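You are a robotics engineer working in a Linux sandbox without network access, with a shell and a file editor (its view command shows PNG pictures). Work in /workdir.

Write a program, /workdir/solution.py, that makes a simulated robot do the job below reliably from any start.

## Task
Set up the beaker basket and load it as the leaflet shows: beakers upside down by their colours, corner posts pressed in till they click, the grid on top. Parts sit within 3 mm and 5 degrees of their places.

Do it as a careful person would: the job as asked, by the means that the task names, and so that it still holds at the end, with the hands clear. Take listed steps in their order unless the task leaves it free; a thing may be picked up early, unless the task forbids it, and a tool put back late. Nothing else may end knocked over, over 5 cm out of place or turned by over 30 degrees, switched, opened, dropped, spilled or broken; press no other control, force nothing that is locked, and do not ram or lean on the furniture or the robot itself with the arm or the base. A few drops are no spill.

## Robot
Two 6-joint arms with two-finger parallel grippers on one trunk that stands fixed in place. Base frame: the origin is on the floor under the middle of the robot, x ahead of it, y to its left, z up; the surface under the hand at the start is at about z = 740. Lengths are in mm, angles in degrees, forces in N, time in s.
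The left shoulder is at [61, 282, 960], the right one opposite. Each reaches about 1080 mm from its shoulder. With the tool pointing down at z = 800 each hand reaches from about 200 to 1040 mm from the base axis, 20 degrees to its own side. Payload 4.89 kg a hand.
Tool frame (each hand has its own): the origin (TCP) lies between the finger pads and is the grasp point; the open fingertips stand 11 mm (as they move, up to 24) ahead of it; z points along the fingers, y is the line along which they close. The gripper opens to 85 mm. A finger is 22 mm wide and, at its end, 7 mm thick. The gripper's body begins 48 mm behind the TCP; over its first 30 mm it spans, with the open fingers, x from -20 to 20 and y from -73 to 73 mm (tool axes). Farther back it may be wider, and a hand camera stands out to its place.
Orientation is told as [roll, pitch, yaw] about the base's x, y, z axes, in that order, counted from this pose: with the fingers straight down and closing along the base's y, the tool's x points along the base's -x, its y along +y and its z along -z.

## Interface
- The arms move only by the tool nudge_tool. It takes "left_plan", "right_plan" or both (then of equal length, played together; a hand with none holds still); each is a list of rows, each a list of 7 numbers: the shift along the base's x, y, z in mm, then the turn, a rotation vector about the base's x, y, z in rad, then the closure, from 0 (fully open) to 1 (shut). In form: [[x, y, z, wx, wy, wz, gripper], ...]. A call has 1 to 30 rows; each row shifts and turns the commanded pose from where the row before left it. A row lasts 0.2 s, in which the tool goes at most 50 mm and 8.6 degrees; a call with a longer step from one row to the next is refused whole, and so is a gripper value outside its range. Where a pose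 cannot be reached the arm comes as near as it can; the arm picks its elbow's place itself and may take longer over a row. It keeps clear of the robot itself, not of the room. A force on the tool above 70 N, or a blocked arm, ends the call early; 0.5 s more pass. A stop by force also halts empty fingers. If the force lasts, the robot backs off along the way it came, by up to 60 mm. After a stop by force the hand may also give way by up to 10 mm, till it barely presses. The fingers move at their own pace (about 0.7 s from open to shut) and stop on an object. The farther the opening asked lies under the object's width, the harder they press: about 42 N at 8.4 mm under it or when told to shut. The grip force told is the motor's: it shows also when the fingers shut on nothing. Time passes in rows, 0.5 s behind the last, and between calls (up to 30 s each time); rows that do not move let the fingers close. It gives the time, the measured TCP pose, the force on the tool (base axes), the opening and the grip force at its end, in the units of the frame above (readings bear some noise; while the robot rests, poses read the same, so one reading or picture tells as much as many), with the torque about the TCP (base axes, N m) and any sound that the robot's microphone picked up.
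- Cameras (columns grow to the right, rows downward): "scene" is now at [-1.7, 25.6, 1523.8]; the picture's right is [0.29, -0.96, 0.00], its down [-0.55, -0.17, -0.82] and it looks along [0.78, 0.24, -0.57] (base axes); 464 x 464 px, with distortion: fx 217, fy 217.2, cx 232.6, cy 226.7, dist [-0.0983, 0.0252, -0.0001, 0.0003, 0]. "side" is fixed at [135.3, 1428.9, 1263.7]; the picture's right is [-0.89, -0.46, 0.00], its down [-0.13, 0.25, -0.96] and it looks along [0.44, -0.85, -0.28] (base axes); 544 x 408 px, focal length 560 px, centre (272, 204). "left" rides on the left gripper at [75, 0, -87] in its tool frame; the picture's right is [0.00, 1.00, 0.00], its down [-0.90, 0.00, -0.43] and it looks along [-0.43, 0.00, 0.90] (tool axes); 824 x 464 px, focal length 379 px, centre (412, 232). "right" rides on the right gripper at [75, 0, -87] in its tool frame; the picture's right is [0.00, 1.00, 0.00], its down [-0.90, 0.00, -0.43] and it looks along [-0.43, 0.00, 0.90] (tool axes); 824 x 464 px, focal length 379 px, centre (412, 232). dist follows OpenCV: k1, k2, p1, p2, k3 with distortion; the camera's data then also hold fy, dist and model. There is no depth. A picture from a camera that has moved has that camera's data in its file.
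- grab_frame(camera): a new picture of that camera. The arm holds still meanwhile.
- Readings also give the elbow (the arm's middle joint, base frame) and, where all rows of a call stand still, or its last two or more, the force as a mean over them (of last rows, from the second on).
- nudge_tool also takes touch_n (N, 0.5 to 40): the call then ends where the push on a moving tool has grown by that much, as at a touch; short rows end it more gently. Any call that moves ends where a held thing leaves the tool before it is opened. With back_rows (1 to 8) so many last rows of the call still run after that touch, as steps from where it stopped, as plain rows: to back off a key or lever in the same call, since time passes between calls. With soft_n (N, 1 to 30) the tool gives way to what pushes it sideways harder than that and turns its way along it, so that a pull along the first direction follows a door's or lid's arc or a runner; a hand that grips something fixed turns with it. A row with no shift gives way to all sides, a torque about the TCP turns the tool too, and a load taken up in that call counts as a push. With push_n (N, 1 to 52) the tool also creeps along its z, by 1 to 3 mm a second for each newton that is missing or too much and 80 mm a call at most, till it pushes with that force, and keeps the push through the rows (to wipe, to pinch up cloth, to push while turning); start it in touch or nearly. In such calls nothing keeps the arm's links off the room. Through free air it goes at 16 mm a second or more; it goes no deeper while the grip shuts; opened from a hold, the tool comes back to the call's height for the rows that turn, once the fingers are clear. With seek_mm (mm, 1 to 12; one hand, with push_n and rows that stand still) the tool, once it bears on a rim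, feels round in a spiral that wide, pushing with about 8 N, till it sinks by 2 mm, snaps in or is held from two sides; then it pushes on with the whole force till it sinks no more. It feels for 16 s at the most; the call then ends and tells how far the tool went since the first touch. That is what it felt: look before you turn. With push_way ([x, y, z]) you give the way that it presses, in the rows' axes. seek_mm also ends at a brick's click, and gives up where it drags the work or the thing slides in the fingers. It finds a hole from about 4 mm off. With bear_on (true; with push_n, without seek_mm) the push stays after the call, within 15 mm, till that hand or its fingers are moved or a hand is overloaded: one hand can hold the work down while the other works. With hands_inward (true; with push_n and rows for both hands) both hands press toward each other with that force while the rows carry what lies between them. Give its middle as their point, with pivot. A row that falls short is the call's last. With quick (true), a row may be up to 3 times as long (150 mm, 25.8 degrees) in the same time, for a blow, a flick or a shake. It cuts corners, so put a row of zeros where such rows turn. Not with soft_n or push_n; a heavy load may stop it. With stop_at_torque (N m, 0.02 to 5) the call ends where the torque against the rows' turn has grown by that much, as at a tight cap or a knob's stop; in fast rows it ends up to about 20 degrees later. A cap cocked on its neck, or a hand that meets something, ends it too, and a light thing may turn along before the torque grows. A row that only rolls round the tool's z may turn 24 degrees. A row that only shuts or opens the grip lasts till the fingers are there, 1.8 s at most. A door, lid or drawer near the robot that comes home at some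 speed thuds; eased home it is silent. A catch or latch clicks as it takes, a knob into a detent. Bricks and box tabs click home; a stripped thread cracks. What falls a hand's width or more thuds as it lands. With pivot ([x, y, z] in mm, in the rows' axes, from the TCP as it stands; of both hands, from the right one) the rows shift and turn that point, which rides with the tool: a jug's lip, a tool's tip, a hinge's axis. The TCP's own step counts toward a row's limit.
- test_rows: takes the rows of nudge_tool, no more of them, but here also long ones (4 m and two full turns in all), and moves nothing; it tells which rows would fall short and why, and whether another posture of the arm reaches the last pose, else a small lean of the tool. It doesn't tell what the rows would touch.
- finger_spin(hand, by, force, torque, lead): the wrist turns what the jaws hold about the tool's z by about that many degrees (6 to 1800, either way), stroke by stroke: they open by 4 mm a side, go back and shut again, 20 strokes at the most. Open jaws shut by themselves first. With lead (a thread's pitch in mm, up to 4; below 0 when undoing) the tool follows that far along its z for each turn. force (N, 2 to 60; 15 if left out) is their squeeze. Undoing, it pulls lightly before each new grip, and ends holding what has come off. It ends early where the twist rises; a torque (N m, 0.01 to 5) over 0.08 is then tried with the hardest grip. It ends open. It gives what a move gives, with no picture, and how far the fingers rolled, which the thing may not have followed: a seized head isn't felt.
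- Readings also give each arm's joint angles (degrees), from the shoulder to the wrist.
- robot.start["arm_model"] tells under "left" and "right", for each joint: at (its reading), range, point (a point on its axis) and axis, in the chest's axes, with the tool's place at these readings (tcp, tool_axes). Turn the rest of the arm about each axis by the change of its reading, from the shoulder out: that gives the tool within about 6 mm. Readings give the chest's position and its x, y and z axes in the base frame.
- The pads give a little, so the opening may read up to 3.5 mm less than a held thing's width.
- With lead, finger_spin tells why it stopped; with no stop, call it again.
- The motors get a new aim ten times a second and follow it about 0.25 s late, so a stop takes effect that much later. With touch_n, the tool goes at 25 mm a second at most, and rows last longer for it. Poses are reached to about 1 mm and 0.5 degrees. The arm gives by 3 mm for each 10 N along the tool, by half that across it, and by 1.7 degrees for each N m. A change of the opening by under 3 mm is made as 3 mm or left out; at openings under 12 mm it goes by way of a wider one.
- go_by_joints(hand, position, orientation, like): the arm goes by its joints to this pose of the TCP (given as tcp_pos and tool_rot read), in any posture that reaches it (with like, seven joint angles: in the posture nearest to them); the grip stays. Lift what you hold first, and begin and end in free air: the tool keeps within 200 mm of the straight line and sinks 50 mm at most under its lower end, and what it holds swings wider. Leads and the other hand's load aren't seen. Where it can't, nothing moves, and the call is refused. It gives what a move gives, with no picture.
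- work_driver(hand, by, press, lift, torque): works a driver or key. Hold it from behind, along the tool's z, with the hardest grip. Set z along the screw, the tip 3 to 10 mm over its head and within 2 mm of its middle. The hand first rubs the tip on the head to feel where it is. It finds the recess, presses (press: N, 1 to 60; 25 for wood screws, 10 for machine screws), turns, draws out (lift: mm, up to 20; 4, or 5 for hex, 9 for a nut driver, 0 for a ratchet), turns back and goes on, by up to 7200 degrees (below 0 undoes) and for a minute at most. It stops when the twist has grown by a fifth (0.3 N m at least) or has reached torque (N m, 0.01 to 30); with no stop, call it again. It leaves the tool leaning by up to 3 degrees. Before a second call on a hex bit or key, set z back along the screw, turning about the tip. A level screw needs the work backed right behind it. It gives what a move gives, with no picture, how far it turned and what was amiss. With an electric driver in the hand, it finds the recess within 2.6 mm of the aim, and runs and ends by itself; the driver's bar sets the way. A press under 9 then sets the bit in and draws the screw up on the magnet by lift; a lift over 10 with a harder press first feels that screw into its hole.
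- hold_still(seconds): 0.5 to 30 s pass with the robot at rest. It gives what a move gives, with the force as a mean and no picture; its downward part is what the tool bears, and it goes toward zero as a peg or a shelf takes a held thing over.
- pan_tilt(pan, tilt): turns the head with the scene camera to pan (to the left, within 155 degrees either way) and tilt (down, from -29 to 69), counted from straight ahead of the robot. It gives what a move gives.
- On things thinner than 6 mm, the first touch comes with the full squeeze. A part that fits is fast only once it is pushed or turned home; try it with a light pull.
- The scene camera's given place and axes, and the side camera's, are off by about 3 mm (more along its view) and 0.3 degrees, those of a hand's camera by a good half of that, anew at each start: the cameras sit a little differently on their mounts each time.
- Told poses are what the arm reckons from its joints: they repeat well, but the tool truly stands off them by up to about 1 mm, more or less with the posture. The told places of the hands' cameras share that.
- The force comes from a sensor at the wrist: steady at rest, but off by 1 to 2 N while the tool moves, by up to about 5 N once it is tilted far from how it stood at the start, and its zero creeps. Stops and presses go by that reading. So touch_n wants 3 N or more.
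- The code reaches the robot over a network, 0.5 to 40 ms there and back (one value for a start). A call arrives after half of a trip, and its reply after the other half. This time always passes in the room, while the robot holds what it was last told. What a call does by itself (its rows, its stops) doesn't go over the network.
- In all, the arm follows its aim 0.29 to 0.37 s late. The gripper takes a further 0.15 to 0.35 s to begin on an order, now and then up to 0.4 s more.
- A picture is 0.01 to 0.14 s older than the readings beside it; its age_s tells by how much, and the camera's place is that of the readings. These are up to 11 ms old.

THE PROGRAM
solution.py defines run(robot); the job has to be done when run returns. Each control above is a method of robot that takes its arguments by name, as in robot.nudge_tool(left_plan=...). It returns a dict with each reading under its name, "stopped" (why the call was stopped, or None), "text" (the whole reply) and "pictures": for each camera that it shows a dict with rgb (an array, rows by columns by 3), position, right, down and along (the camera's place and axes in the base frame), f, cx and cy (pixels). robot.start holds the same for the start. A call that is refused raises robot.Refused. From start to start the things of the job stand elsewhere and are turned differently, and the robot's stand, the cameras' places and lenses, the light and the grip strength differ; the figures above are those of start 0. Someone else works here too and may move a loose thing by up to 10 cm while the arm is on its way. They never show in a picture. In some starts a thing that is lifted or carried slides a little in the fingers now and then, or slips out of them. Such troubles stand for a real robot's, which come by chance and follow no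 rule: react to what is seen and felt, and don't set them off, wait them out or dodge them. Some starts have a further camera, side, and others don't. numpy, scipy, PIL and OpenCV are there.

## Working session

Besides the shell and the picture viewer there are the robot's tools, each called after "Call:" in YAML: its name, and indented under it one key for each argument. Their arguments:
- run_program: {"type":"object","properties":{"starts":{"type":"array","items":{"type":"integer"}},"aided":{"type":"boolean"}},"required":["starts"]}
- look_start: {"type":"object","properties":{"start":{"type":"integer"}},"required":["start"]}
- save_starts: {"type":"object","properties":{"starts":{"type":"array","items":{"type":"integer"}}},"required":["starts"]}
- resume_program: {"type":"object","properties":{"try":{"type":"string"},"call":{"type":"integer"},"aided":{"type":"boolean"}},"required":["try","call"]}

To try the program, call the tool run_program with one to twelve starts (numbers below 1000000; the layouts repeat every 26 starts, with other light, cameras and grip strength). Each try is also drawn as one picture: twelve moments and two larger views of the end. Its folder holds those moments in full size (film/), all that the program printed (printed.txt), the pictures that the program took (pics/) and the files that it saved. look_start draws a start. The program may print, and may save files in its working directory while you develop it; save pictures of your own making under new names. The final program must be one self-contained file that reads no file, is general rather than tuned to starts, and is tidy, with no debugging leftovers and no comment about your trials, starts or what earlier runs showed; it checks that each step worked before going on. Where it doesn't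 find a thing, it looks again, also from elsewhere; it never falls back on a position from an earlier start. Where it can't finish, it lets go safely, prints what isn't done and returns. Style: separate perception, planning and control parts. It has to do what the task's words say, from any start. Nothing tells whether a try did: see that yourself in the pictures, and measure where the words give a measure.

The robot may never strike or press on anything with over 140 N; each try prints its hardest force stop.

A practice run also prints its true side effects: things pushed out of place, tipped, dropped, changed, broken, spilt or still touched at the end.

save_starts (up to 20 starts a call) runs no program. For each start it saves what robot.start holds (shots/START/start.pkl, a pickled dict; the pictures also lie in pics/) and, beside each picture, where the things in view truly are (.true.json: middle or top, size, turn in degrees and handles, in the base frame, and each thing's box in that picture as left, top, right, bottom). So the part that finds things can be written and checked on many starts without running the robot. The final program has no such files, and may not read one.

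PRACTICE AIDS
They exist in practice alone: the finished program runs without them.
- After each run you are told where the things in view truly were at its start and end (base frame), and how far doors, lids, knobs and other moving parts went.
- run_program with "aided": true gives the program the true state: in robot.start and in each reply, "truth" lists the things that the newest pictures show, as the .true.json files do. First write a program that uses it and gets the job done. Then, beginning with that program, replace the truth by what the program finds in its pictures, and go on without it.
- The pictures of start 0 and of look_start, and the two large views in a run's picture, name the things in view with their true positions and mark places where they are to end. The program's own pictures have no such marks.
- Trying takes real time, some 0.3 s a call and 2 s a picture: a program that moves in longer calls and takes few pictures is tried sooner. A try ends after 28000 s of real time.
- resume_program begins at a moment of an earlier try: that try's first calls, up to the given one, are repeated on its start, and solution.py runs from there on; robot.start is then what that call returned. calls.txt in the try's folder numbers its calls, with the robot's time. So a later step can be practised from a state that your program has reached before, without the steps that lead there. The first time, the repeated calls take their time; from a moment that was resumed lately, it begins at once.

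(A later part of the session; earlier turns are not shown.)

```bash
cd /workdir; ls; ls dev dev/src runs | head -120; wc -l dev/src/*; cat dev/build.sh
```

```text
dev
pics
runs
shots
solution.py
start0
dev:
base0.py
build.sh
collect.py
colstat.py
ed.py
keep
keep.sh
list.py
list.txt
map.py
mont.py
off.py
pairs.py
rep.py
slides.py
src
src_v14
src_v20
t_det.py
t_det2.py
t_fall.py
t_hold.py
t_mc.py
t_plan.py
t_post.py
t_seat.py
t_stock.py
tail.py
util.py
v_at.py
v_hold.py
v_pt.py
v_seq.py
v_spot.py

dev/src:
00_head.py
10_parts.py
20_arm.py
30_perception.py
33_world.py
35_find.py
40_planning.py
50_control.py
60_job.py

runs:
004_start0
005_start0
006_start0
006_start1
007_start28
007_start29
007_start33
007_start34
007_start35
007_start36
007_start37
007_start40
007_start42
007_start47
008_start0
009_start0
010_start52
010_start53
010_start54
010_start55
010_start56
010_start57
010_start58
010_start59
010_start60
010_start61
011_start52
011_start61
012_start52
012_start53
013_start54
013_start55
013_start56
013_start57
013_start58
013_start59
013_start60
013_start61
013_start62
013_start63
013_start64
013_start65
014_start66
014_start67
014_start68
014_start69
014_start70
014_start71
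014_start72
014_start73
014_start74
014_start75
014_start76
014_start77
015_start60
016_start78
016_start79
016_start80
016_start81
016_start82
016_start83
016_start84
016_start85
016_start86
016_start87
017_start88
017_start89
017_start90
017_start91
017_start92
017_start93
   110 dev/src/00_head.py
   241 dev/src/10_parts.py
   116 dev/src/20_arm.py
   377 dev/src/30_perception.py
   129 dev/src/33_world.py
   245 dev/src/35_find.py
   465 dev/src/40_planning.py
   113 dev/src/50_control.py
   497 dev/src/60_job.py
  2293 total
#!/bin/bash
# build.sh [dev [extra python line]]
cd /workdir; cat dev/src/*.py > solution.py; [ "$1" = dev ] && { cat dev/tail.py; echo; echo "$2"; } >> solution.py; python3 -c "import solution" ; rm -rf __pycache__
```

```bash
cd /workdir; cat dev/src/00_head.py dev/src/10_parts.py dev/src/20_arm.py
```

```text
"""Sets up and loads the beaker basket: dividers, beakers, corner posts, hold-down grid.

Lengths are in mm. A pose is a 4 x 4 matrix in the robot's base frame; a "hold" is the pose
of a part in the frame of the tool that grips it.
"""
import copy
import itertools
from collections import Counter
from dataclasses import dataclass, replace
from functools import lru_cache

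import cv2
import numpy as np
from scipy.optimize import least_squares
from scipy.spatial.transform import Rotation

# ======================================================================================
# Geometry
# ======================================================================================

X, Y, Z = np.eye(3)


def unit(v):
    return np.asarray(v, float) / (np.linalg.norm(v) + 1e-12)


def turn(axis, degrees):
    """Rotation matrix about a unit axis."""
    x, y, z = axis
    k = np.array([[0, -z, y], [z, 0, -x], [-y, x, 0]])
    angle = np.radians(degrees)
    return np.eye(3) + np.sin(angle) * k + (1 - np.cos(angle)) * k @ k


def pose_of(position=(0, 0, 0), rotation=np.eye(3)):
    pose = np.eye(4)
    pose[:3, :3], pose[:3, 3] = rotation, position
    return pose


def inverse(pose):
    return pose_of(-pose[:3, :3].T @ pose[:3, 3], pose[:3, :3].T)


def apply(pose, points):
    return np.asarray(points, float) @ pose[:3, :3].T + pose[:3, 3]


def shifted(pose, shift):
    return pose_of(pose[:3, 3] + shift, pose[:3, :3])


def displaced(pose, step):
    """The pose after a step: a shift and a rotation vector, both in base axes."""
    return pose_of(pose[:3, 3] + step[:3], Rotation.from_rotvec(step[3:6]).as_matrix() @ pose[:3, :3])


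def step_between(first, second):
    spin = Rotation.from_matrix(second[:3, :3] @ first[:3, :3].T).as_rotvec()
    return np.concatenate([second[:3, 3] - first[:3, 3], spin])


def distance(first, second):
    return float(np.linalg.norm(second[:3, 3] - first[:3, 3]))


def turn_between(first, second):
    return float(np.degrees(np.linalg.norm(step_between(first, second)[3:])))


def angle_between(u, v):
    return float(np.degrees(np.arccos(np.clip(unit(u) @ unit(v), -1, 1))))


def swing(u, v):
    """The shortest rotation that takes the direction u to v."""
    return turn(unit(np.cross(u, v)), angle_between(u, v))


def heading(v):
    return float(np.degrees(np.arctan2(v[1], v[0])))


def wrap(degrees):
    return (degrees + 180.0) % 360.0 - 180.0


def ramp(value, zero, one):
    return np.clip((value - zero) / (one - zero), 0, 1)


def lattice(xs, ys, zs):
    return np.array(list(itertools.product(xs, ys, zs)), float)


def circle(radius, z, count=36, centre=(0, 0)):
    a = np.linspace(0, 2 * np.pi, count, endpoint=False)
    return np.stack([centre[0] + radius * np.cos(a), centre[1] + radius * np.sin(a), np.full(count, z)], 1)


def carried(balls, pose):
    """Balls (x, y, z, radius) that are given in a frame, with that frame at the pose."""
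    return np.c_[apply(pose, balls[:, :3]), balls[:, 3]]


def ball_gap(first, second):
    return float(np.min(np.linalg.norm(first[:, None, :3] - second[:, :3], axis=2) - first[:, None, 3] - second[:, 3]))


# ======================================================================================
# The parts' shapes
# ======================================================================================

TABLE_Z = 740.0
BOARD_HEIGHT = 8.0
RIM, FLOOR = 64.0, 8.0                              # heights in the basket
SOCKETS = [(x, y) for x in (-123.0, 123.0) for y in (-85.0, 85.0)]
CELLS = [(x, y) for x in (-76.0, 0.0, 76.0) for y in (-38.0, 38.0)]
CROSS_SLOTS = (-38.0, 38.0)
DIVIDER_HEIGHT = 56.0
BEAKER_HEIGHT = 85.0
POST_END, POST_FOOT, POST_SHOULDER = 34.0, -18.0, 17.0    # along the post, from its middle
LEAFLET_SLOPE = 62.0


def box(xs, ys, zs):
    """A solid given by its extents."""
    return "box", np.array([xs[0], ys[0], zs[0]], float), np.array([xs[1], ys[1], zs[1]], float)


def cone(zs, radii, centre=(0, 0)):
    """An upright solid of revolution given by the heights and radii of its two ends."""
    return "cone", np.array([*centre, zs[0], radii[0]], float), np.array([*centre, zs[1], radii[1]], float)


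def solid_corners(solid):
    form, low, high = solid
    if form == "box":
        return lattice(*zip(low, high))
    return np.vstack([circle(end[3], end[2], centre=end[:2]) for end in (low, high)])


def solid_distance(solid, points):
    form, low, high = solid
    if form == "box":
        beyond = np.maximum(low - points, points - high)
    else:
        radius = np.interp(points[:, 2], (low[2], high[2]), (low[3], high[3]))
        beyond = np.stack([np.hypot(*(points[:, :2] - low[:2]).T) - radius,
                           np.maximum(low[2] - points[:, 2], points[:, 2] - high[2])], 1)
    return np.linalg.norm(np.maximum(beyond, 0), axis=1) + np.minimum(beyond.max(1), 0)


def solid_entry(solid, origin, rays):
    """How far along each ray it enters the solid (a cone counts as a cylinder); infinity where it misses."""
    form, low, high = solid
    bounds = np.stack([low[:3] - origin, high[:3] - origin])[:, None] / (rays + 1e-9)
    near, far = bounds.min(0), bounds.max(0)
    if form == "cone":
        offset, flat = origin[:2] - low[:2], np.sum(rays[:, :2] ** 2, 1) + 1e-12
        closest = -rays[:, :2] @ offset / flat
        half = np.sqrt(np.maximum(closest ** 2 - (offset @ offset - max(low[3], high[3]) ** 2) / flat, 0))
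        near[:, :2], far[:, :2] = (closest - half)[:, None], (closest + half)[:, None]
    near, far = near.max(1), far.min(1)
    return np.where((near < far) & (far > 0), near, np.inf)


def rod(start, end, radius):
    """Corners of a round bar."""
    ring = circle(radius, 0, 12) @ swing(Z, np.subtract(end, start)).T
    return np.vstack([ring + start, ring + end])


def border(half_x, half_y, z, spacing=20.0):
    """Points along a rectangle."""
    xs = np.linspace(-half_x, half_x, int(2 * half_x / spacing) + 1)
    ys = np.linspace(-half_y, half_y, int(2 * half_y / spacing) + 1)[1:-1]
    return np.vstack([lattice(xs, (-half_y, half_y), (z,)), lattice((-half_x, half_x), ys, (z,))])


@dataclass(eq=False)
class Kind:
    """What is known beforehand about one sort of thing, in its own frame."""
    name: str
    form: str
    colour: str
    solids: list                 # what it occupies
    filled: np.ndarray           # points that show its colour ...
    empty: np.ndarray            # ... and points nearby that do not
    rests: list                  # ways to rest on a level top: (rotation, height of the origin, yaws)
    middle: tuple = (0, 0, 0)
    pieces: list = None          # convex pieces that make up its outline
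    edges: tuple = None          # sharp edges of its top face: points and outward normals

    def __post_init__(self):
        self.pieces = self.pieces or [solid_corners(solid) for solid in self.solids]
        self.radius = float(np.linalg.norm(np.vstack(self.pieces) - self.middle, axis=1).max())
        self.round = self.form in ("beaker", "post")
        self.pattern = np.vstack([self.filled, self.empty])
        counts = np.array([len(self.filled), len(self.empty)])
        self.weights = np.repeat(np.float32((1.0, -0.8) / counts), counts)
        squares = np.mean((self.pattern - self.middle) ** 2, axis=0)
        self.levers = np.sqrt(squares.sum() - squares)     # how far the pattern lies from each of its axes


def make_basket():
    solids = [box((-117, 117), (-79, 79), (0, FLOOR)),
              box((-117, 117), (74, 79), (0, RIM)), box((-117, 117), (-79, -74), (0, RIM)),
              box((112, 117), (-79, 79), (0, RIM)), box((-117, -112), (-79, 79), (0, RIM))]
    tubes = [cone((0, RIM), (12, 12), socket) for socket in SOCKETS]
    pieces = [solid_corners(solid) for solid in tubes + [box((-117, 117), (-79, 79), (0, RIM))]]
    points, normals = [], []
    for sign, (inset, facing) in itertools.product((-1, 1), ((0, 1), (5, -1))):
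        for line, normal in ((lattice(np.linspace(-105, 105, 43), (sign * (79 - inset),), (RIM,)), Y),
                             (lattice((sign * (117 - inset),), np.linspace(-67, 67, 28), (RIM,)), X)):
            points.append(line)
            normals.append(np.tile(normal * sign * facing, (len(line), 1)))
    for socket in SOCKETS:
        outward = circle(1, 0, 36)
        free = outward[outward[:, :2] @ np.sign(socket) > -0.9]
        points += [free * 12 + (*socket, RIM), outward * 7 + (*socket, RIM)]
        normals += [free, -outward]
    filled = [border(114, 76, z) for z in (10, RIM - 4)]
    filled += [circle(7, z, 5, socket) for socket in SOCKETS for z in (10, RIM - 4)]
    empty = np.vstack([border(125, 87, z) for z in (10, RIM - 4)])
    empty = empty[(np.abs(empty[:, 0]) < 100) | (np.abs(empty[:, 1]) < 62)]
    return Kind("basket", "basket", "grey", solids + tubes, np.vstack(filled), empty,
                [(np.eye(3), 0.0, range(0, 180, 4))], (0, 0, RIM - 15), pieces,
                (np.vstack(points), np.vstack(normals)))


def make_divider(name, colour, length):
    half = length / 2
    along = np.linspace(5 - half, half - 5, 14)
    filled = lattice(along, (0,), (7, 38, 45, 52))
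    empty = np.vstack([lattice(along, (0,), (-5, 62)), lattice(along, (-7, 7), (54,)),
                       lattice((-half - 9, -half - 4, half + 4, half + 9), (0,), (7, 22, 38, 52))])
    rests = [(np.eye(3), 0.0, range(0, 180, 3)), (turn(X, 90), 2.0, range(0, 360, 6))]
    return Kind(name, "divider", colour, [box((-half, half), (-2, 2), (0, DIVIDER_HEIGHT))], filled, empty,
                rests, (0, 0, DIVIDER_HEIGHT / 2))


def make_beaker(colour):
    solids = [cone((0, 57.5), (29, 24.7)), cone((57.5, BEAKER_HEIGHT - 0.5), (23.2, 21.2))]
    filled = np.vstack([circle(r, z, 10) for r, z in ((24, 6), (22, 30), (19, 55), (17, 79), (8, 79))])
    empty = np.vstack([circle(r, z, 12) for r, z in ((36, 6), (32, 55), (28, 79), (16, 95))])
    rests = [(np.eye(3), 0.0, (0,)), (turn(Y, 94.3), 29.0, range(0, 360, 20)),
             (turn(Y, 180), BEAKER_HEIGHT, (0,))]
    return Kind(colour + " beaker", "beaker", colour, solids, filled, empty, rests, (0, 0, BEAKER_HEIGHT / 2))


def make_post():
    solids = [cone((-POST_END, -32.5), (3.4, 4.75)), cone((-32.5, POST_FOOT), (4.75, 4.75)),
              cone((POST_FOOT, POST_SHOULDER), (9, 9)),
              cone((POST_SHOULDER, 30), (3.75, 3.75)), cone((30, POST_END), (3.75, 1.3))]
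    filled = np.vstack([circle(5, z, 4) for z in (-13, -4, 4, 13)]
                       + [lattice((0,), (0,), (-30, -26, -22, 22, 26, 30))])
    empty = np.vstack([circle(r, z, 8) for r, z in ((14, -10), (14, 10), (10, -28), (10, 28), (2, -41), (2, 41))])
    rests = [(turn(Y, 90), 9.0, range(0, 180, 12)), (np.eye(3), POST_END + 3, (0,))]
    return Kind("corner post", "post", "black", solids, filled, empty, rests)


def make_grid():
    across, along = (-89.5, -63.5, -13, 13, 63.5, 89.5), (-38.0, 0.0, 38.0)
    handle = box((-24, 24), (-6, 6), (5, 27))
    pieces = [rod((-112, y, 2.5), (112, y, 2.5), 2.5) for y in (-85, 85)]
    pieces += [rod((x, -74, 2.5), (x, 74, 2.5), 2.5) for x in (-123, 123)]
    pieces += [rod((x, -83, 2.5), (x, 83, 2.5), 1.9) for x in across]
    pieces += [rod((-121, y, 2.5), (121, y, 2.5), 1.9) for y in along]
    pieces += [solid_corners(solid) for solid in [handle] + [cone((0, 5), (10.5, 10.5), s) for s in SOCKETS]]
    gaps_x, gaps_y = (-106, -76.5, -38, 38, 76.5, 106), (-62, -19, 19, 62)
    filled = np.vstack([lattice(across + (-123, 123), gaps_y, (3,)), lattice(gaps_x, along + (-85, 85), (3,))]
                       + [circle(8, 3, 4, socket) for socket in SOCKETS])
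    empty = np.vstack([lattice(gaps_x, gaps_y, (3,)), border(140, 102, 3, 30)])
    return Kind("hold-down grid", "grid", "green", [box((-133, 133), (-95, 95), (0, 5)), handle], filled, empty,
                [(np.eye(3), 10.0, range(0, 180, 3))], (0, 0, 10), pieces)


def make_board(name, fittings):
    plate = box((-140, 140), (-165, 165), (0, BOARD_HEIGHT))
    return Kind(name, "board", "teal", [plate] + fittings, border(132, 157, BOARD_HEIGHT),
                border(150, 175, BOARD_HEIGHT), [(np.eye(3), 0.0, range(0, 180, 3))], (0, 0, BOARD_HEIGHT),
                [solid_corners(plate)])


def divider_clips(half_span, y):
    return [box((x - 6, x + 6), (y - 9, y + 9), (BOARD_HEIGHT, 24)) for x in (-half_span, half_span)]


def make_leaflet():
    """Its frame lies in the sheet: x to the reader's right, y up the sheet."""
    drawings = [(-151, 190), (-50, 195), (150, 195), (-151, 48), (-50, 55), (50, 70), (150, 66)]
    filled = np.vstack([lattice((u - 26, u - 9, u + 9, u + 26), (v - 11, v + 9), (0,)) for u, v in drawings]
                       + [lattice((-194, -93, 7, 107), (257,), (0,)), lattice((-194, -93), (124,), (0,))])
    empty = np.vstack([lattice(np.linspace(-190, 190, 16), (150, 234), (0,)),
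                       lattice(np.linspace(10, 190, 10), (20, 114), (0,))])
    return Kind("leaflet", "leaflet", "ink", [box((-212, 212), (-2, 299), (-150, 3))], filled, empty,
                [(turn(X, LEAFLET_SLOPE), 0.0, range(-135, -44, 3))], (0, 140, 0))


BASKET, POST, GRID, LEAFLET = make_basket(), make_post(), make_grid(), make_leaflet()
LONG_DIVIDER = make_divider("long divider", "yellow", 222.0)
SHORT_DIVIDER = make_divider("short divider", "white", 146.0)
BEAKERS = {colour: make_beaker(colour) for colour in ("red", "blue")}
POST_HOLDERS = [(x, -68.0) for x in (-105.0, -35.0, 35.0, 105.0)]
BARE_BOARD = make_board("board", [])
BEAKER_BOARD = make_board("beaker board", divider_clips(58, -135)
                          + [cone((BOARD_HEIGHT, 25), (10, 10), holder) for holder in POST_HOLDERS])
GRID_BOARD = make_board("grid board", divider_clips(58, -135) + divider_clips(81, -75)
                        + [box((x - 5, x + 5), (-25, 157), (BOARD_HEIGHT, 17)) for x in (-102, 102)])
PLAN_VIEW_MIDDLE, PLAN_VIEW_SCALE = np.array([150.7, 66.0, 0.0]), 0.336     # the leaflet's view from above


@dataclass(eq=False)
class Thing:
    kind: Kind
    pose: np.ndarray
    quality: float = 0.0
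    placed: bool = False

    @property
    def middle(self):
        return apply(self.pose, self.kind.middle)

    def distance_to(self, points):
        local = apply(inverse(self.pose), points)
        return np.min([solid_distance(solid, local) for solid in self.kind.solids], axis=0)


@lru_cache(maxsize=None)
def part_balls(kind):
    """Points spread over a part's edges, as balls without size."""
    groups = []
    for form, low, high in kind.solids:
        if form == "box":
            groups.append(lattice(*(np.linspace(a, b, 2 + int((b - a) / 14)) for a, b in zip(low, high))))
        else:
            groups += [circle(end[3], end[2], 12) for end in np.linspace(low, high, 3)]
    points = np.vstack(groups)
    return np.c_[points, np.zeros(len(points))]


def mismatch(kind, first, second):
    """How far apart two poses of a part are: mm at its middle, and degrees."""
    apart = float(np.linalg.norm(apply(first, kind.middle) - apply(second, kind.middle)))
    if kind.round:
        return apart, angle_between(first[:3, 2], second[:3, 2])
    return apart, min(turn_between(first, second @ pose_of(rotation=turn(Z, yaw))) for yaw in (0, 180))


# ======================================================================================
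# The robot's build
# ======================================================================================

SIDES = ("left", "right")
OTHER = {"left": "right", "right": "left"}
TOOL_DOWN = np.diag([-1.0, 1.0, -1.0])
MIRROR = np.array([1.0, -1.0, 1.0])
SHOULDER = np.array([60.0, 420.0, 960.0])           # of the left arm; the right one is its mirror image
UPPER_ARM, FOREARM, ARM_OFFSET, WRIST_LINK, WRIST_TO_TCP = 425.0, 392.2, 133.5, 100.0, 242.0
JOINT_LOW = np.array([-100.0, -40.0, 15.0, -25.0, 22.0, -168.0])
JOINT_HIGH = np.array([70.0, 108.0, 150.0, 250.0, 158.0, 168.0])
FULL_OPENING = 85.0


def tool_rotation(yaw, lean=0.0):
    """Fingers down, then leaned about their closing line so that they point toward the heading yaw."""
    return turn(Z, yaw) @ turn(Y, -lean) @ TOOL_DOWN


def mirrored(pose):
    return pose_of(pose[:3, 3] * MIRROR, pose[:3, :3] * np.outer(MIRROR, MIRROR))


def shoulder_of(side):
    return SHOULDER if side == "left" else SHOULDER * MIRROR


def nearer_side(point):
    return "left" if point[1] > 30 else "right"


def arm_chain(side, joints):
    """The tool's pose and the points where the arm's links meet, for six joint angles."""
    q1, q2, q3, q4, q5, q6 = joints
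    plane = turn(Z, -q1)
    elbow = turn(Y, q2) @ Z * UPPER_ARM
    wrist = elbow + turn(Y, q2 + q3) @ Z * FOREARM
    link = turn(Y, q2 + q3 - q4)
    rotation = link @ turn(X, q5 - 90) @ turn(Z, q6) @ TOOL_DOWN
    aside = -Y * ARM_OFFSET
    centre = wrist + aside + link[:, 0] * WRIST_LINK
    points = np.array([aside, elbow + aside, elbow, wrist, wrist + aside, centre]) @ plane.T + SHOULDER
    tool = pose_of(plane @ (centre + rotation[:, 2] * WRIST_TO_TCP) + SHOULDER, plane @ rotation)
    return (tool, points) if side == "left" else (mirrored(tool), points * MIRROR)


def solve_joints(side, tool, leeway=0.0):
    """Joint angles for a tool pose with the elbow up and the wrist unflipped, or None."""
    if side == "right":
        tool = mirrored(tool)
    centre = tool[:3, 3] - tool[:3, 2] * WRIST_TO_TCP - SHOULDER
    span = np.hypot(centre[0], centre[1])
    if span < 2 * ARM_OFFSET:
        return None
    q1 = -heading(centre) - np.degrees(np.arcsin(ARM_OFFSET / span))
    back = turn(Z, q1)
    centre, rotation = back @ centre, back @ tool[:3, :3]
    pitch = np.degrees(np.arctan2(-rotation[0, 2], -rotation[2, 2]))
    q5 = 90 + np.degrees(np.arcsin(np.clip(rotation[1, 2], -1, 1)))
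    link = turn(Y, pitch)
    q6 = heading((link @ turn(X, q5 - 90)).T @ -rotation[:, 0])
    wrist = centre - link[:, 0] * WRIST_LINK
    bend = (wrist[0] ** 2 + wrist[2] ** 2 - UPPER_ARM ** 2 - FOREARM ** 2) / (2 * UPPER_ARM * FOREARM)
    if abs(bend) > 1:
        return None
    q3 = np.arccos(bend)
    q2 = np.arctan2(wrist[0], wrist[2]) - np.arctan2(FOREARM * np.sin(q3), UPPER_ARM + FOREARM * bend)
    q2, q3 = np.degrees([q2, q3])
    joints = np.array([q1, q2, q3, q2 + q3 - pitch, q5, q6])
    return joints if np.all(joints >= JOINT_LOW - leeway) and np.all(joints <= JOINT_HIGH + leeway) else None


def arm_balls(side, joints):
    """Balls (x, y, z, radius) that cover the arm from its shoulder to the wrist's last joint."""
    points = arm_chain(side, joints)[1]
    links = zip(points[:-1], points[1:], (68, 68, 52, 55, 55), (7, 3, 9, 4, 4))
    return np.vstack([np.c_[np.linspace(a, b, count), np.full(count, radius)] for a, b, radius, count in links])


def fingertip(opening):
    """How far the fingertips stand ahead of the TCP."""
    return float(np.interp(opening, [0, 18, 30, 45, 60, 73, 85], [24.3, 24.4, 23.7, 22.0, 19.0, 15.4, 11.0]))


def finger_pieces(opening):
    """Convex pieces (their corners, in the tool's frame) that cover both fingers."""
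    tip, half = fingertip(opening), opening / 2
    pad = np.vstack([lattice((-11, 11), (half, half + 7.5), (tip, tip - 38)),
                     lattice((-8, 8), (half + 14,), (tip - 6, tip - 38))])
    knuckle = np.vstack([lattice((-14, 14), (half, half + 18), (tip - 38,)),
                         lattice((-20, 20), (half - 1, half + 16), (tip - 44,)),
                         lattice((-20, 20), (6, 22), (-80,))])
    lever = np.vstack([lattice((-8, 8), (half, half + 33), (tip - 42,)), lattice((-8, 8), (8, 72), (-70,))])
    return [piece * flip for piece in (pad, knuckle, lever) for flip in (1, MIRROR)]


@lru_cache(maxsize=None)
def hand_balls(opening):
    """Balls (x, y, z, radius, in the tool's frame) that cover the fingers, the gripper and its camera."""
    tip, half = fingertip(opening), opening / 2
    across = (-9.5, -4.75, 0, 4.75, 9.5)
    finger = [(lattice(across, (half + 1.5, half + 6), tip - np.array([1.2, 6, 12, 19, 27, 36])), 1.6),
              (lattice((-4, 4), (half + 10,), tip - np.array([10, 17, 25, 33])), 4.0),
              (lattice((-10, 10), (half + 7,), (tip - 48,)), 9.5),
              (np.linspace((0, half + 23, tip - 49), (0, half * 0.25 + 54, -68), 4), 11.0),
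              (lattice((0,), (14,), (-66,)), 20.0),
              (lattice((0,), (25, 52), (-85,)), 22.0)]
    body = [(lattice((0,), (0,), (-125, -150, -175, -205)), 43.0),
            (lattice((-42,), (0,), (-98, -112)), 21.0),
            (lattice((84,), (0,), (-100,)), 21.0),
            (lattice((58,), (0,), (-116,)), 14.0)]
    groups = finger + [(points * MIRROR, radius) for points, radius in finger] + body
    return np.vstack([np.c_[points, np.full(len(points), radius)] for points, radius in groups])
```

```bash
cd /workdir; cat dev/src/30_perception.py dev/src/33_world.py
```

```text
# ======================================================================================
# Perception
# ======================================================================================

WORK_AREA = ((500.0, 1200.0), (-520.0, 860.0))
TABLE_CHROMA = np.array([0.03, -0.13])              # log(red / green), log(blue / green) in neutral light
STANDING_COLOURS = ("red", "blue", "yellow", "green")     # of things that may hide others


class Camera:
    """What has been learnt about a hand's camera: its mounting error and its colour cast."""

    def __init__(self):
        self.correction = np.eye(4)
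        self.cast = np.zeros(2)


class View:
    """One picture of a hand's camera."""

    def __init__(self, picture, camera, grippers, other_arm):
        """grippers are the (tool pose, opening) of both hands; other_arm are balls that cover the other arm."""
        self.rgb = np.asarray(picture["rgb"])
        self.told = pose_of(picture["position"], Rotation.from_matrix(
            np.array([picture[key] for key in ("right", "down", "along")]).T).as_matrix())
        self.focal = float(picture["f"])
        self.centre = np.array([picture["cx"], picture["cy"]]) - 0.5
        self.camera = camera
        self.maps = {}
        covered = np.zeros(self.rgb.shape[:2], np.uint8)
        for tool, opening in grippers:
            size = 1 + 2 * round(0.5 + self.scale_at(tool[:3, 3]))
            covered |= cv2.dilate(self.silhouette(finger_pieces(opening), tool), np.ones((size, size), np.uint8))
        for ball in other_arm[other_arm[:, 3] > 12]:
            pixel, depth = self.project(ball[:3])
            if depth > ball[3]:
                cv2.circle(covered, tuple(int(v) for v in pixel), int(4 + 1.2 * self.focal * ball[3] / depth), 1, -1)
        self.clear = 1 - covered

    @property
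    def pose(self):
        return self.told @ self.camera.correction

    def project(self, points, pose=None):
        """Pixels and depths of points in the base frame."""
        local = apply(inverse(self.pose if pose is None else pose), points)
        depth = local[..., 2]
        return local[..., :2] / np.maximum(depth, 1.0)[..., None] * self.focal + self.centre, depth

    def scale_at(self, point):
        """Pixels per mm."""
        return self.focal / max(float(self.project(point)[1]), 80.0)

    def sees(self, points):
        """The share of the points that lie in the picture and not behind the robot."""
        pixels, depths = self.project(points)
        return float(np.mean(sample(self.clear, pixels[None])[0] * (depths > 25)))

    def entry(self, solids, pose, pixels):
        """The depths at which the rays through pixels meet solids that stand at the pose."""
        relative = inverse(pose) @ self.pose
        rays = np.c_[(pixels - self.centre) / self.focal, np.ones(len(pixels))] @ relative[:3, :3].T
        return np.min([solid_entry(solid, relative[:3, 3], rays) for solid in solids], axis=0, initial=np.inf)

    def sparse_pixels(self, mask):
        return np.argwhere(mask[::3, ::3])[:, ::-1] * 3

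    def without(self, pixels):
        """A copy that disregards these sparse pixels and their neighbours."""
        mask = np.zeros_like(self.clear)
        mask[pixels[:, 1], pixels[:, 0]] = 1
        view = copy.copy(self)
        view.clear = self.clear * (1 - cv2.dilate(mask, np.ones((7, 7), np.uint8)))
        return view

    def silhouette(self, pieces, pose):
        mask = np.zeros(self.rgb.shape[:2], np.uint8)
        for piece in pieces:
            pixels, depth = self.project(apply(pose, piece))
            if depth.min() > 10:
                cv2.fillConvexPoly(mask, cv2.convexHull(np.round(pixels * 8).astype(np.int32)), 1, shift=3)
        return mask

    def chroma(self):
        """Redness, blueness and brightness of each pixel. A burnt-out channel counts as the pixel's strongest."""
        smooth = np.array(cv2.split(cv2.GaussianBlur(self.rgb.astype(np.float32), (0, 0), 0.8)))
        logs = np.log(smooth + 8) - np.float32(np.insert(self.camera.cast, 1, 0))[:, None, None]
        red, green, blue = logs + ramp(smooth, 246, 252) * (logs.max(0) - logs)
        return red - green, blue - green, smooth.max(0)

    def colour_map(self, colour):
        if colour not in self.maps:
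            self.maps[colour] = np.round(255 * colour_score(colour, *self.chroma())).astype(np.uint8)
        return self.maps[colour]

    def shows(self, colour):
        """For each pixel, how well it fits the colour (0 to 1)."""
        return self.colour_map(colour).astype(np.float32) / 255

    def open_to(self, colour):
        """Where a thing of that colour would be seen, if it were there."""
        hiding = [self.colour_map(other) for other in STANDING_COLOURS if other != colour and colour != "ink"]
        return (self.clear * (255 - np.max(hiding, axis=0, initial=0))).astype(np.float32) / 255


def background(level):
    """A picture's brightness with the small dark things taken out."""
    return cv2.morphologyEx(level, cv2.MORPH_CLOSE, np.ones((75, 75), np.uint8)) + 1


def colour_score(colour, redness, blueness, level):
    if colour == "red":
        return ramp(redness, 0.2, 0.42) * ramp(blueness - 0.1 * redness, -0.55, -0.4)
    if colour == "blue":
        return ramp(blueness, 0.18, 0.32)
    if colour == "yellow":
        return ramp(blueness, -0.33, -0.55) * ramp(redness, -0.2, -0.08) * ramp(redness, 0.6, 0.4)
    if colour == "green":
        return ramp(blueness, -0.13, -0.26) * ramp(redness, -0.15, -0.3)
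    if colour == "teal":
        return ramp(redness, -0.2, -0.35) * ramp(np.abs(blueness - 0.02), 0.22, 0.14)
    if colour == "ink":
        darkest = level * np.exp(-np.abs(redness) - np.abs(blueness))
        paper = background(darkest)
        return ramp(darkest / paper, 0.75, 0.55) * ramp(paper, 60, 90)
    neutral = ramp(redness, -0.32, -0.2) * ramp(redness, 0.28, 0.15) * ramp(np.abs(blueness), 0.3, 0.2)
    coolness = blueness - redness
    if colour == "beige":
        return ramp(np.abs(redness), 0.25, 0.15) * ramp(coolness, -0.07, -0.11) * ramp(level, 70, 100)
    if colour == "grey":
        return neutral * ramp(coolness, -0.03, 0.04) * ramp(level, 240, 215)
    if colour == "black":
        plain = neutral * ramp(level, 105, 70) * ramp(coolness, -0.18, -0.09)
        mirroring = ramp(level / background(level), 0.36, 0.26) * ramp(np.abs(blueness), 0.2, 0.12) * (redness < 0)
        return np.maximum(plain, mirroring * ramp(cv2.blur(plain, (31, 31)), 0.06, 0.16))
    return neutral * ramp(coolness, -0.125, -0.09) * ramp(coolness, 0.095, 0.06) * ramp(level, 65, 90)


def sample(image, pixels):
    """Bilinear look-up at a 2-D array of pixel positions; zero outside the picture."""
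    return cv2.remap(image, pixels.astype(np.float32), None, cv2.INTER_LINEAR)


def balance_colours(camera, views):
    """Takes the camera's colour cast from the table top, the commonest pale colour in the work area."""
    points = lattice(np.arange(590, 940, 6), np.arange(-400, 700, 6), (TABLE_Z,))
    found = []
    for view in views:
        pixels = view.project(points)[0][None]
        redness, blueness, level = (sample(plane, pixels)[0] for plane in view.chroma())
        pale = (np.abs(redness) < 0.22) & (blueness > -0.36) & (blueness < 0.08) & (level > 120) & (level < 248)
        found.append(np.c_[redness, blueness][pale])
    found = np.vstack(found)
    if len(found) > 100:
        warmth = found[:, 0] - found[:, 1]
        warm = found[np.abs(warmth - np.percentile(warmth, 75)) < 0.04]
        camera.cast = camera.cast + np.median(warm, axis=0) - TABLE_CHROMA
        for view in views:
            view.maps.clear()


# ---- Coarse search: slide the part's colour pattern through the space that the views carve out ----

def colour_evidence(kind, views, blur=1.3):
    """A function that tells, for a 2-D array of points, how well the views agree that they have the kind's colour."""
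    images = []
    for view in views:
        known = view.open_to(kind.colour)
        images.append(cv2.GaussianBlur(np.dstack([view.shows(kind.colour) * known, known]), (0, 0), blur))

    def evidence(points):
        total = sum(sample(image, view.project(points)[0]) for view, image in zip(views, images))
        return (total[..., 0] / (total[..., 1] + 0.15)) ** (1 if kind.form in ("grid", "leaflet") else 2)

    return evidence


def scan(kind, views, area, support, count, allowed=None, cell=3.0):
    """The best rough poses of a thing that rests at a height, within the allowed places of an area: (score, pose)."""
    margin = int((kind.radius + 25) / cell)
    xs, ys = (np.arange(low - margin * cell, high + margin * cell, cell) for low, high in area)
    plane = np.stack(np.meshgrid(xs, ys, [0.0], indexing="ij"), -1)[:, :, 0]
    evidence = colour_evidence(kind, views)
    layer = lru_cache(maxsize=None)(lambda index: evidence(plane + Z * index * cell))
    shape = (len(xs) - 2 * margin, len(ys) - 2 * margin)
    best, choice, options = np.zeros(shape, np.float32), np.zeros(shape, int), []
    for rest, height, yaws in kind.rests:
        for yaw in yaws:
            rotation = turn(Z, yaw) @ rest
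            centred = pose_of(Z * (support + height) - (rotation @ kind.middle) * (1, 1, 0), rotation)
            score = np.zeros(shape, np.float32)
            cells = np.round(apply(centred, kind.pattern) / cell).astype(int) + (margin, margin, 0)
            for (i, j, k), weight in zip(cells, kind.weights):
                score += layer(k)[i:i + shape[0], j:j + shape[1]] * weight
            choice[score > best] = len(options)
            best = np.maximum(best, score)
            options.append(centred)
    if allowed is not None:
        best *= allowed(plane[margin:-margin, margin:-margin].reshape(-1, 3)).reshape(shape)
    peaks = np.argwhere((best == cv2.dilate(best, np.ones((9, 9), np.uint8))) & (best > 0.14))
    peaks = sorted(peaks, key=lambda at: -best[tuple(at)])[:count]
    return [(float(best[i, j]), shifted(options[choice[i, j]], (xs[i + margin], ys[j + margin], 0)))
            for i, j in peaks]


def scan_any_way_up(kind, views, area, count, allowed):
    """Like scan, for a thing that has fallen and may lie at any tilt and height: a random search that narrows down."""
    random = np.random.default_rng(0)
    heights = TABLE_Z + np.arange(2, 135, 5)
    space = lattice(np.arange(*area[0], 5), np.arange(*area[1], 5), heights)
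    space = space[colour_evidence(kind, views, 2.5)(space.reshape(-1, len(heights), 3)).ravel() > 0.5]
    space = space[allowed(space)]
    if not len(space):
        return []

    def scores_of(middles, rotations):
        return evidence(middles[:, None] + (kind.pattern - kind.middle) @ rotations.transpose(0, 2, 1)) @ kind.weights

    tilts = {"grid": (35, 35), "divider": (30, 180)}.get(kind.form, (90, 180))
    middles = random.choice(space, 6000)
    rotations = Rotation.from_euler("ZYX", random.uniform(-1, 1, (6000, 3)) * (180, *tilts), degrees=True).as_matrix()
    for blur, kept in ((6.0, 200), (3.0, 120), (1.3, 60)):
        evidence = colour_evidence(kind, views, blur)
        scores = scores_of(middles, rotations)
        order = np.argsort(-scores)[:kept]
        middles, rotations, scores = middles[order], rotations[order], scores[order]
        for spread in np.geomspace(1.5 * blur, 0.4 * blur, 60):
            steps = random.normal(0, spread, (2, kept, 3))
            moved, turned = middles + steps[0], rotations @ Rotation.from_rotvec(steps[1] / kind.levers).as_matrix()
            new = scores_of(moved, turned)
            better = new > scores
            middles[better], rotations[better], scores[better] = moved[better], turned[better], new[better]
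    found = []
    for index in np.argsort(-scores):
        pose = pose_of(middles[index] - rotations[index] @ kind.middle, rotations[index])
        if scores[index] > 0.14 and all(sum(mismatch(kind, pose, other)) > 15 for _, other in found):
            found.append((float(scores[index]), pose))
    return found[:count]


# ---- Fine fit: pull the part's outline onto the edges in the pictures ----

def outline(kind, pose, view, spacing=3.0):
    """Points on the part's outline in a view (in its own frame) and their outward normals in the picture."""
    rims, fences = [], []
    for piece in kind.pieces:
        pixels, depth = view.project(apply(pose, piece))
        if depth.min() < 25:
            continue
        ring = cv2.convexHull(pixels.astype(np.float32), returnPoints=False)[:, 0]
        following = np.roll(ring, -1)
        sides = pixels[following] - pixels[ring]
        lengths = np.linalg.norm(sides, axis=1) + 1e-9
        normals = sides[:, ::-1] * (1, -1) / lengths[:, None]
        ends = np.cumsum(lengths)
        stations = np.arange(0, ends[-1], max(spacing, ends[-1] / 400))
        side = np.searchsorted(ends, stations)
        share = 1 - (ends[side] - stations) / lengths[side]
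        near, far = depth[ring[side]], depth[following[side]]
        share = (share * near / (share * near + (1 - share) * far))[:, None]
        rims.append((piece[ring[side]] * (1 - share) + piece[following[side]] * share, normals[side],
                     np.full(len(side), len(fences))))
        fences.append((normals, np.sum(normals * pixels[ring], axis=1)))
    if not rims:
        return np.zeros((0, 3)), np.zeros((0, 2))
    points, normals, owner = (np.concatenate(column) for column in zip(*rims))
    beside = view.project(apply(pose, points))[0] + normals
    outside = np.ones(len(points), bool)
    for index, (fence, offsets) in enumerate(fences):
        outside &= (owner == index) | ((beside @ fence.T - offsets).max(1) > 0.5)
    return points[outside], normals[outside]


def top_edges(kind, pose, view):
    """Like outline, for the sharp edges of the part's top face."""
    points, outward = kind.edges
    pixels, depth = view.project(apply(pose, points))
    along = view.project(apply(pose, points + np.cross(Z, outward) * 0.1))[0] - pixels
    normals = along[:, ::-1] * (1, -1) / (np.linalg.norm(along, axis=1, keepdims=True) + 1e-9)
    normals *= np.sign(np.sum(normals * (view.project(apply(pose, points + outward))[0] - pixels), 1))[:, None]
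    return points[depth > 25], normals[depth > 25]


@dataclass
class EdgeMatch:
    view: View
    points: np.ndarray           # on the part, in its frame
    normals: np.ndarray
    targets: np.ndarray          # the edge pixels found for them
    expected: int                # how many points should have found an edge

    def errors(self, pose, camera_pose=None):
        pixels = self.view.project(apply(pose, self.points), camera_pose)[0]
        return np.sum((pixels - self.targets) * self.normals, axis=1)


def match_edges(kind, pose, view, reach, sharp=False):
    """Looks for the part's edges up to reach pixels to either side of where the pose puts them."""
    points, normals = top_edges(kind, pose, view) if sharp else outline(kind, pose, view)
    pixels = view.project(apply(pose, points))[0]
    seen = np.all((pixels > 3) & (pixels < np.array(view.rgb.shape[1::-1]) - 4), axis=1)
    known = view.open_to(kind.colour)
    if seen.any():
        seen[seen] = ((sample(known, (pixels - 3 * normals)[seen][None])[0] > 0.5)
                      & (sample(view.clear, (pixels + 2 * normals)[seen][None])[0] > 0))
    points, normals, pixels = points[seen], normals[seen], pixels[seen]
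    if not len(points):
        return EdgeMatch(view, points, normals, pixels, 0)
    stations = np.arange(-np.ceil(reach) - 3, np.ceil(reach) + 3.1, 0.5)
    probes = pixels[:, None] + normals[:, None] * stations[None, :, None]
    rgb, colour = sample(view.rgb.astype(np.float32), probes), sample(view.shows(kind.colour), probes)
    slope = np.linalg.norm(rgb[:, 6:-4] - rgb[:, 4:-6], axis=2)
    before, peak, after = slope[:, :-2], slope[:, 1:-1], slope[:, 2:]
    inner, outer = (colour[:, 1:-11] + colour[:, 3:-9]) / 2, (colour[:, 9:-3] + colour[:, 11:-1]) / 2
    contrast = inner if sharp else inner - outer
    stations = stations[6:-6]
    merit = contrast * np.sqrt(peak) * np.exp(-(stations / reach) ** 2)
    faint = np.maximum(5, 0.13 * np.linalg.norm(rgb[:, 6:-6], axis=2) * (kind.colour == "black"))     # as a shadow's
    merit *= (peak >= before) & (peak >= after) & (peak > faint) & (contrast > 0.3)
    rows, best = np.arange(len(points)), merit.argmax(1)
    found = merit[rows, best] > 0
    bulge = np.maximum((2 * peak - before - after)[rows, best], 1e-6)
    offsets = stations[best] + np.clip(0.25 * (after - before)[rows, best] / bulge, -0.25, 0.25)
    blends = np.minimum(inner, outer)[:, len(stations) // 2] > 0.6
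    expected = len(points) if sharp else int(len(points) - 0.6 * np.sum(blends & ~found))
    return EdgeMatch(view, points[found], normals[found], (pixels + normals * offsets[:, None])[found], expected)


def fit(kind, pose, views, slack, reaches, sharp=False, axes=np.eye(3)):
    """Refines a pose.

    slack is how far the given pose may be off, as three shifts (mm) and three turns (degrees) in the
    given axes; reaches are the search widths (mm) of the successive rounds.
    """
    basis = np.kron(np.eye(2), axes) * np.concatenate([slack[:3], np.radians(slack[3:])])
    about_middle = pose @ pose_of(kind.middle)

    def posed(state):
        return displaced(about_middle, basis @ state) @ pose_of(np.negative(kind.middle))

    state = np.zeros(6)
    for reach in reaches:
        widths = [max(2.0, reach * view.scale_at(about_middle[:3, 3])) for view in views]
        matches = [match_edges(kind, posed(state), view, width, sharp) for view, width in zip(views, widths)]
        if sum(len(m.points) for m in matches) < 8:
            break
        scale = np.concatenate([np.full(len(m.points), width / 3.5) for m, width in zip(matches, widths)])
        for _ in range(3):
            trials = [posed(state + nudge) for nudge in np.vstack([np.zeros(6), 1e-3 * np.eye(6)])]
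            errors = np.array([np.concatenate([m.errors(trial) for m in matches]) for trial in trials])
            slopes = (errors[1:] - errors[0]) / 1e-3
            weighted = slopes * 0.5 / (1 + (errors[0] / scale) ** 2) ** 2
            state -= np.linalg.solve(weighted @ slopes.T + np.eye(6), weighted @ errors[0] + state)
    return posed(state)


def edge_share(kind, pose, views, sharp=False):
    """How much of the part's visible outline lies on edges; each view may be off a little by itself."""
    hits = expected = 0
    for view in views:
        own = fit(kind, pose, [view], np.array([0.7, 0.7, 0.7, 0.15, 0.15, 0.15]), (3.0,), sharp)
        scale = view.scale_at(apply(pose, kind.middle))
        match = match_edges(kind, own, view, max(2.0, 1.5 * scale), sharp)
        hits += np.sum(np.abs(match.errors(own)) < max(1.2, 0.7 * scale))
        expected += match.expected
    return float(hits / max(expected, 25))


def colour_share(kind, pose, views):
    """How much of the part's visible silhouette has the part's colour."""
    shown = area = 0.0
    for view in views:
        inside = view.silhouette(kind.pieces, pose) * view.open_to(kind.colour)
        shown, area = shown + np.sum(inside * view.shows(kind.colour)), area + np.sum(inside)
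    return float(shown / max(area, 60.0))


# ---- What is known of the table ----

BASKET_SHADE = box((-112, 112), (-74, 74), (0, RIM - 22))     # too dark to make out a beaker in
CLUTTER_BOUNDS = {LEAFLET: [box((-222, 222), (-14, 305), (-60, 8))],
                  BASKET: [box((-117, 117), (-79, 79), (0, RIM))] + BASKET.solids[5:]}


class World:
    """Everything that has been seen on the table."""

    def __init__(self):
        self.things = []
        self.doubted = []            # finds that a closer look did not bear out
        self.table = WORK_AREA

    def of_kind(self, kind):
        return [thing for thing in self.things if thing.kind is kind]

    def loose(self, kinds):
        return [thing for thing in self.things if thing.kind in kinds and not thing.placed]

    @property
    def basket(self):
        return self.of_kind(BASKET)[0]

    @property
    def boards(self):
        return [thing for thing in self.things if thing.kind.form == "board"]

    def doubt(self, thing):
        self.things.remove(thing)
        self.doubted.append(thing)

    def credit(self, thing):
        """A find's quality, less something for each like find at its place that came to nothing."""
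        doubts = sum(other.kind is thing.kind and np.linalg.norm(other.middle - thing.middle) < 15
                     for other in self.doubted)
        return thing.quality - 0.15 * min(doubts, 2)

    def move_basket(self, pose):
        """Gives the basket a new pose; what has been put into it goes along."""
        change = pose @ inverse(self.basket.pose)
        for thing in self.things:
            if thing.placed or thing.kind is BASKET:
                thing.pose = change @ thing.pose

    def inset(self, points):
        """How far points lie inside the table's edges."""
        (near, far), (right, left) = self.table
        return np.min([points[:, 0] - near, far - points[:, 0], points[:, 1] - right, left - points[:, 1]], axis=0)

    def is_open_table(self, points):
        free = self.inset(points) > -5
        for leaflet in self.of_kind(LEAFLET):
            free &= leaflet.distance_to(points * (1, 1, 0) + Z * (TABLE_Z + 10)) > 0
        return free

    def is_over_basket(self, point):
        return bool(np.all(np.abs(apply(inverse(self.basket.pose), point)[:2]) < np.abs(SOCKETS[0]) + 10)
                    and point[2] > TABLE_Z + 15)

    def ground(self, points):
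        """The height of the table or board under each point."""
        heights = np.full(len(points), TABLE_Z)
        for board in self.boards:
            inside = np.all(np.abs(apply(inverse(board.pose), points)[:, :2]) < board.kind.solids[0][2][:2] - 1, 1)
            heights[inside] = TABLE_Z + BOARD_HEIGHT
        return heights

    def settled(self, kind, pose, degrees, depth):
        """The pose made to rest on the table or a board if that takes no more than such a turn and shift."""
        rotation, middle = pose[:3, :3], apply(pose, kind.middle)
        up, level = rotation[2], False
        for ideal in [sign * rest[2] for rest, _, _ in kind.rests for sign in (1, -1)]:
            if kind.round:
                ideal = unit(up * (1, 1, 0)) * np.hypot(*ideal[:2]) + Z * ideal[2]
            if angle_between(up, ideal) < degrees:
                rotation, level = pose[:3, :3] @ swing(ideal, up), True
        resting = pose_of(middle - rotation @ kind.middle, rotation)
        points = apply(resting, part_balls(kind)[:, :3])
        hover = np.min(points[:, 2] - self.ground(points))
        return (shifted(resting, -Z * hover), level) if abs(hover) < depth else (pose, False)

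    def bears(self, thing):
        """Whether there is something for a thing to rest on."""
        return self.clearance(carried(part_balls(thing.kind), shifted(thing.pose, -Z * 5)), [thing]) < 3

    def uncluttered(self, view, clutter, overhang):
        """The view without the floor beyond an overhang and these kinds of things, which have white and black."""
        pixels = view.sparse_pixels(view.clear)
        top = box(*((low - overhang, high + overhang) for low, high in self.table), (TABLE_Z - 1, TABLE_Z))
        covered = np.isinf(view.entry([top], np.eye(4), pixels))
        for thing in self.things:
            if thing.kind in clutter:
                covered |= np.isfinite(view.entry(CLUTTER_BOUNDS[thing.kind], thing.pose, pixels))
        return view.without(pixels[covered])

    def unhidden(self, view, kind, pose, ignore=()):
        """The view without the pixels where other things hide a part at this pose."""
        pixels = view.sparse_pixels(view.silhouette(kind.pieces, pose))
        depths = view.entry(kind.solids, pose, pixels)
        pixels, depths = pixels[np.isfinite(depths)], depths[np.isfinite(depths)]
        sight = np.linspace(view.pose[:3, 3], apply(pose, kind.middle), 30)
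        hidden = np.zeros(len(pixels), bool)
        for thing in self.things:
            near = np.linalg.norm(sight - thing.middle, axis=1).min() < thing.kind.radius + kind.radius
            if near and thing not in ignore and thing.kind is not LEAFLET:
                solids = thing.kind.solids[thing.kind.form in ("basket", "board", "grid"):]
                if thing.kind is BASKET and kind.form == "beaker":
                    solids = solids + [BASKET_SHADE]
                hidden |= view.entry(solids, thing.pose, pixels) < depths - 1
        return view.without(pixels[hidden])

    def clearance(self, balls, ignore=()):
        """The least gap between balls and things. Gaps to level tops count fourfold, their heights being exact."""
        centres, radii = balls[:, :3], balls[:, 3]
        least = 4 * np.min(centres[:, 2] - radii - TABLE_Z)
        for thing in self.things:
            near = np.linalg.norm(centres - thing.middle, axis=1) - radii < thing.kind.radius + 40
            if thing in ignore or not near.any():
                continue
            local = apply(inverse(thing.pose), centres[near])
            gaps = [np.min(solid_distance(solid, local) - radii[near]) for solid in thing.kind.solids]
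            if thing.kind.form == "board":
                gaps[0] *= 4
            least = min(least, min(gaps) - (8 if thing.kind is LEAFLET else 0))
        return float(least)
```

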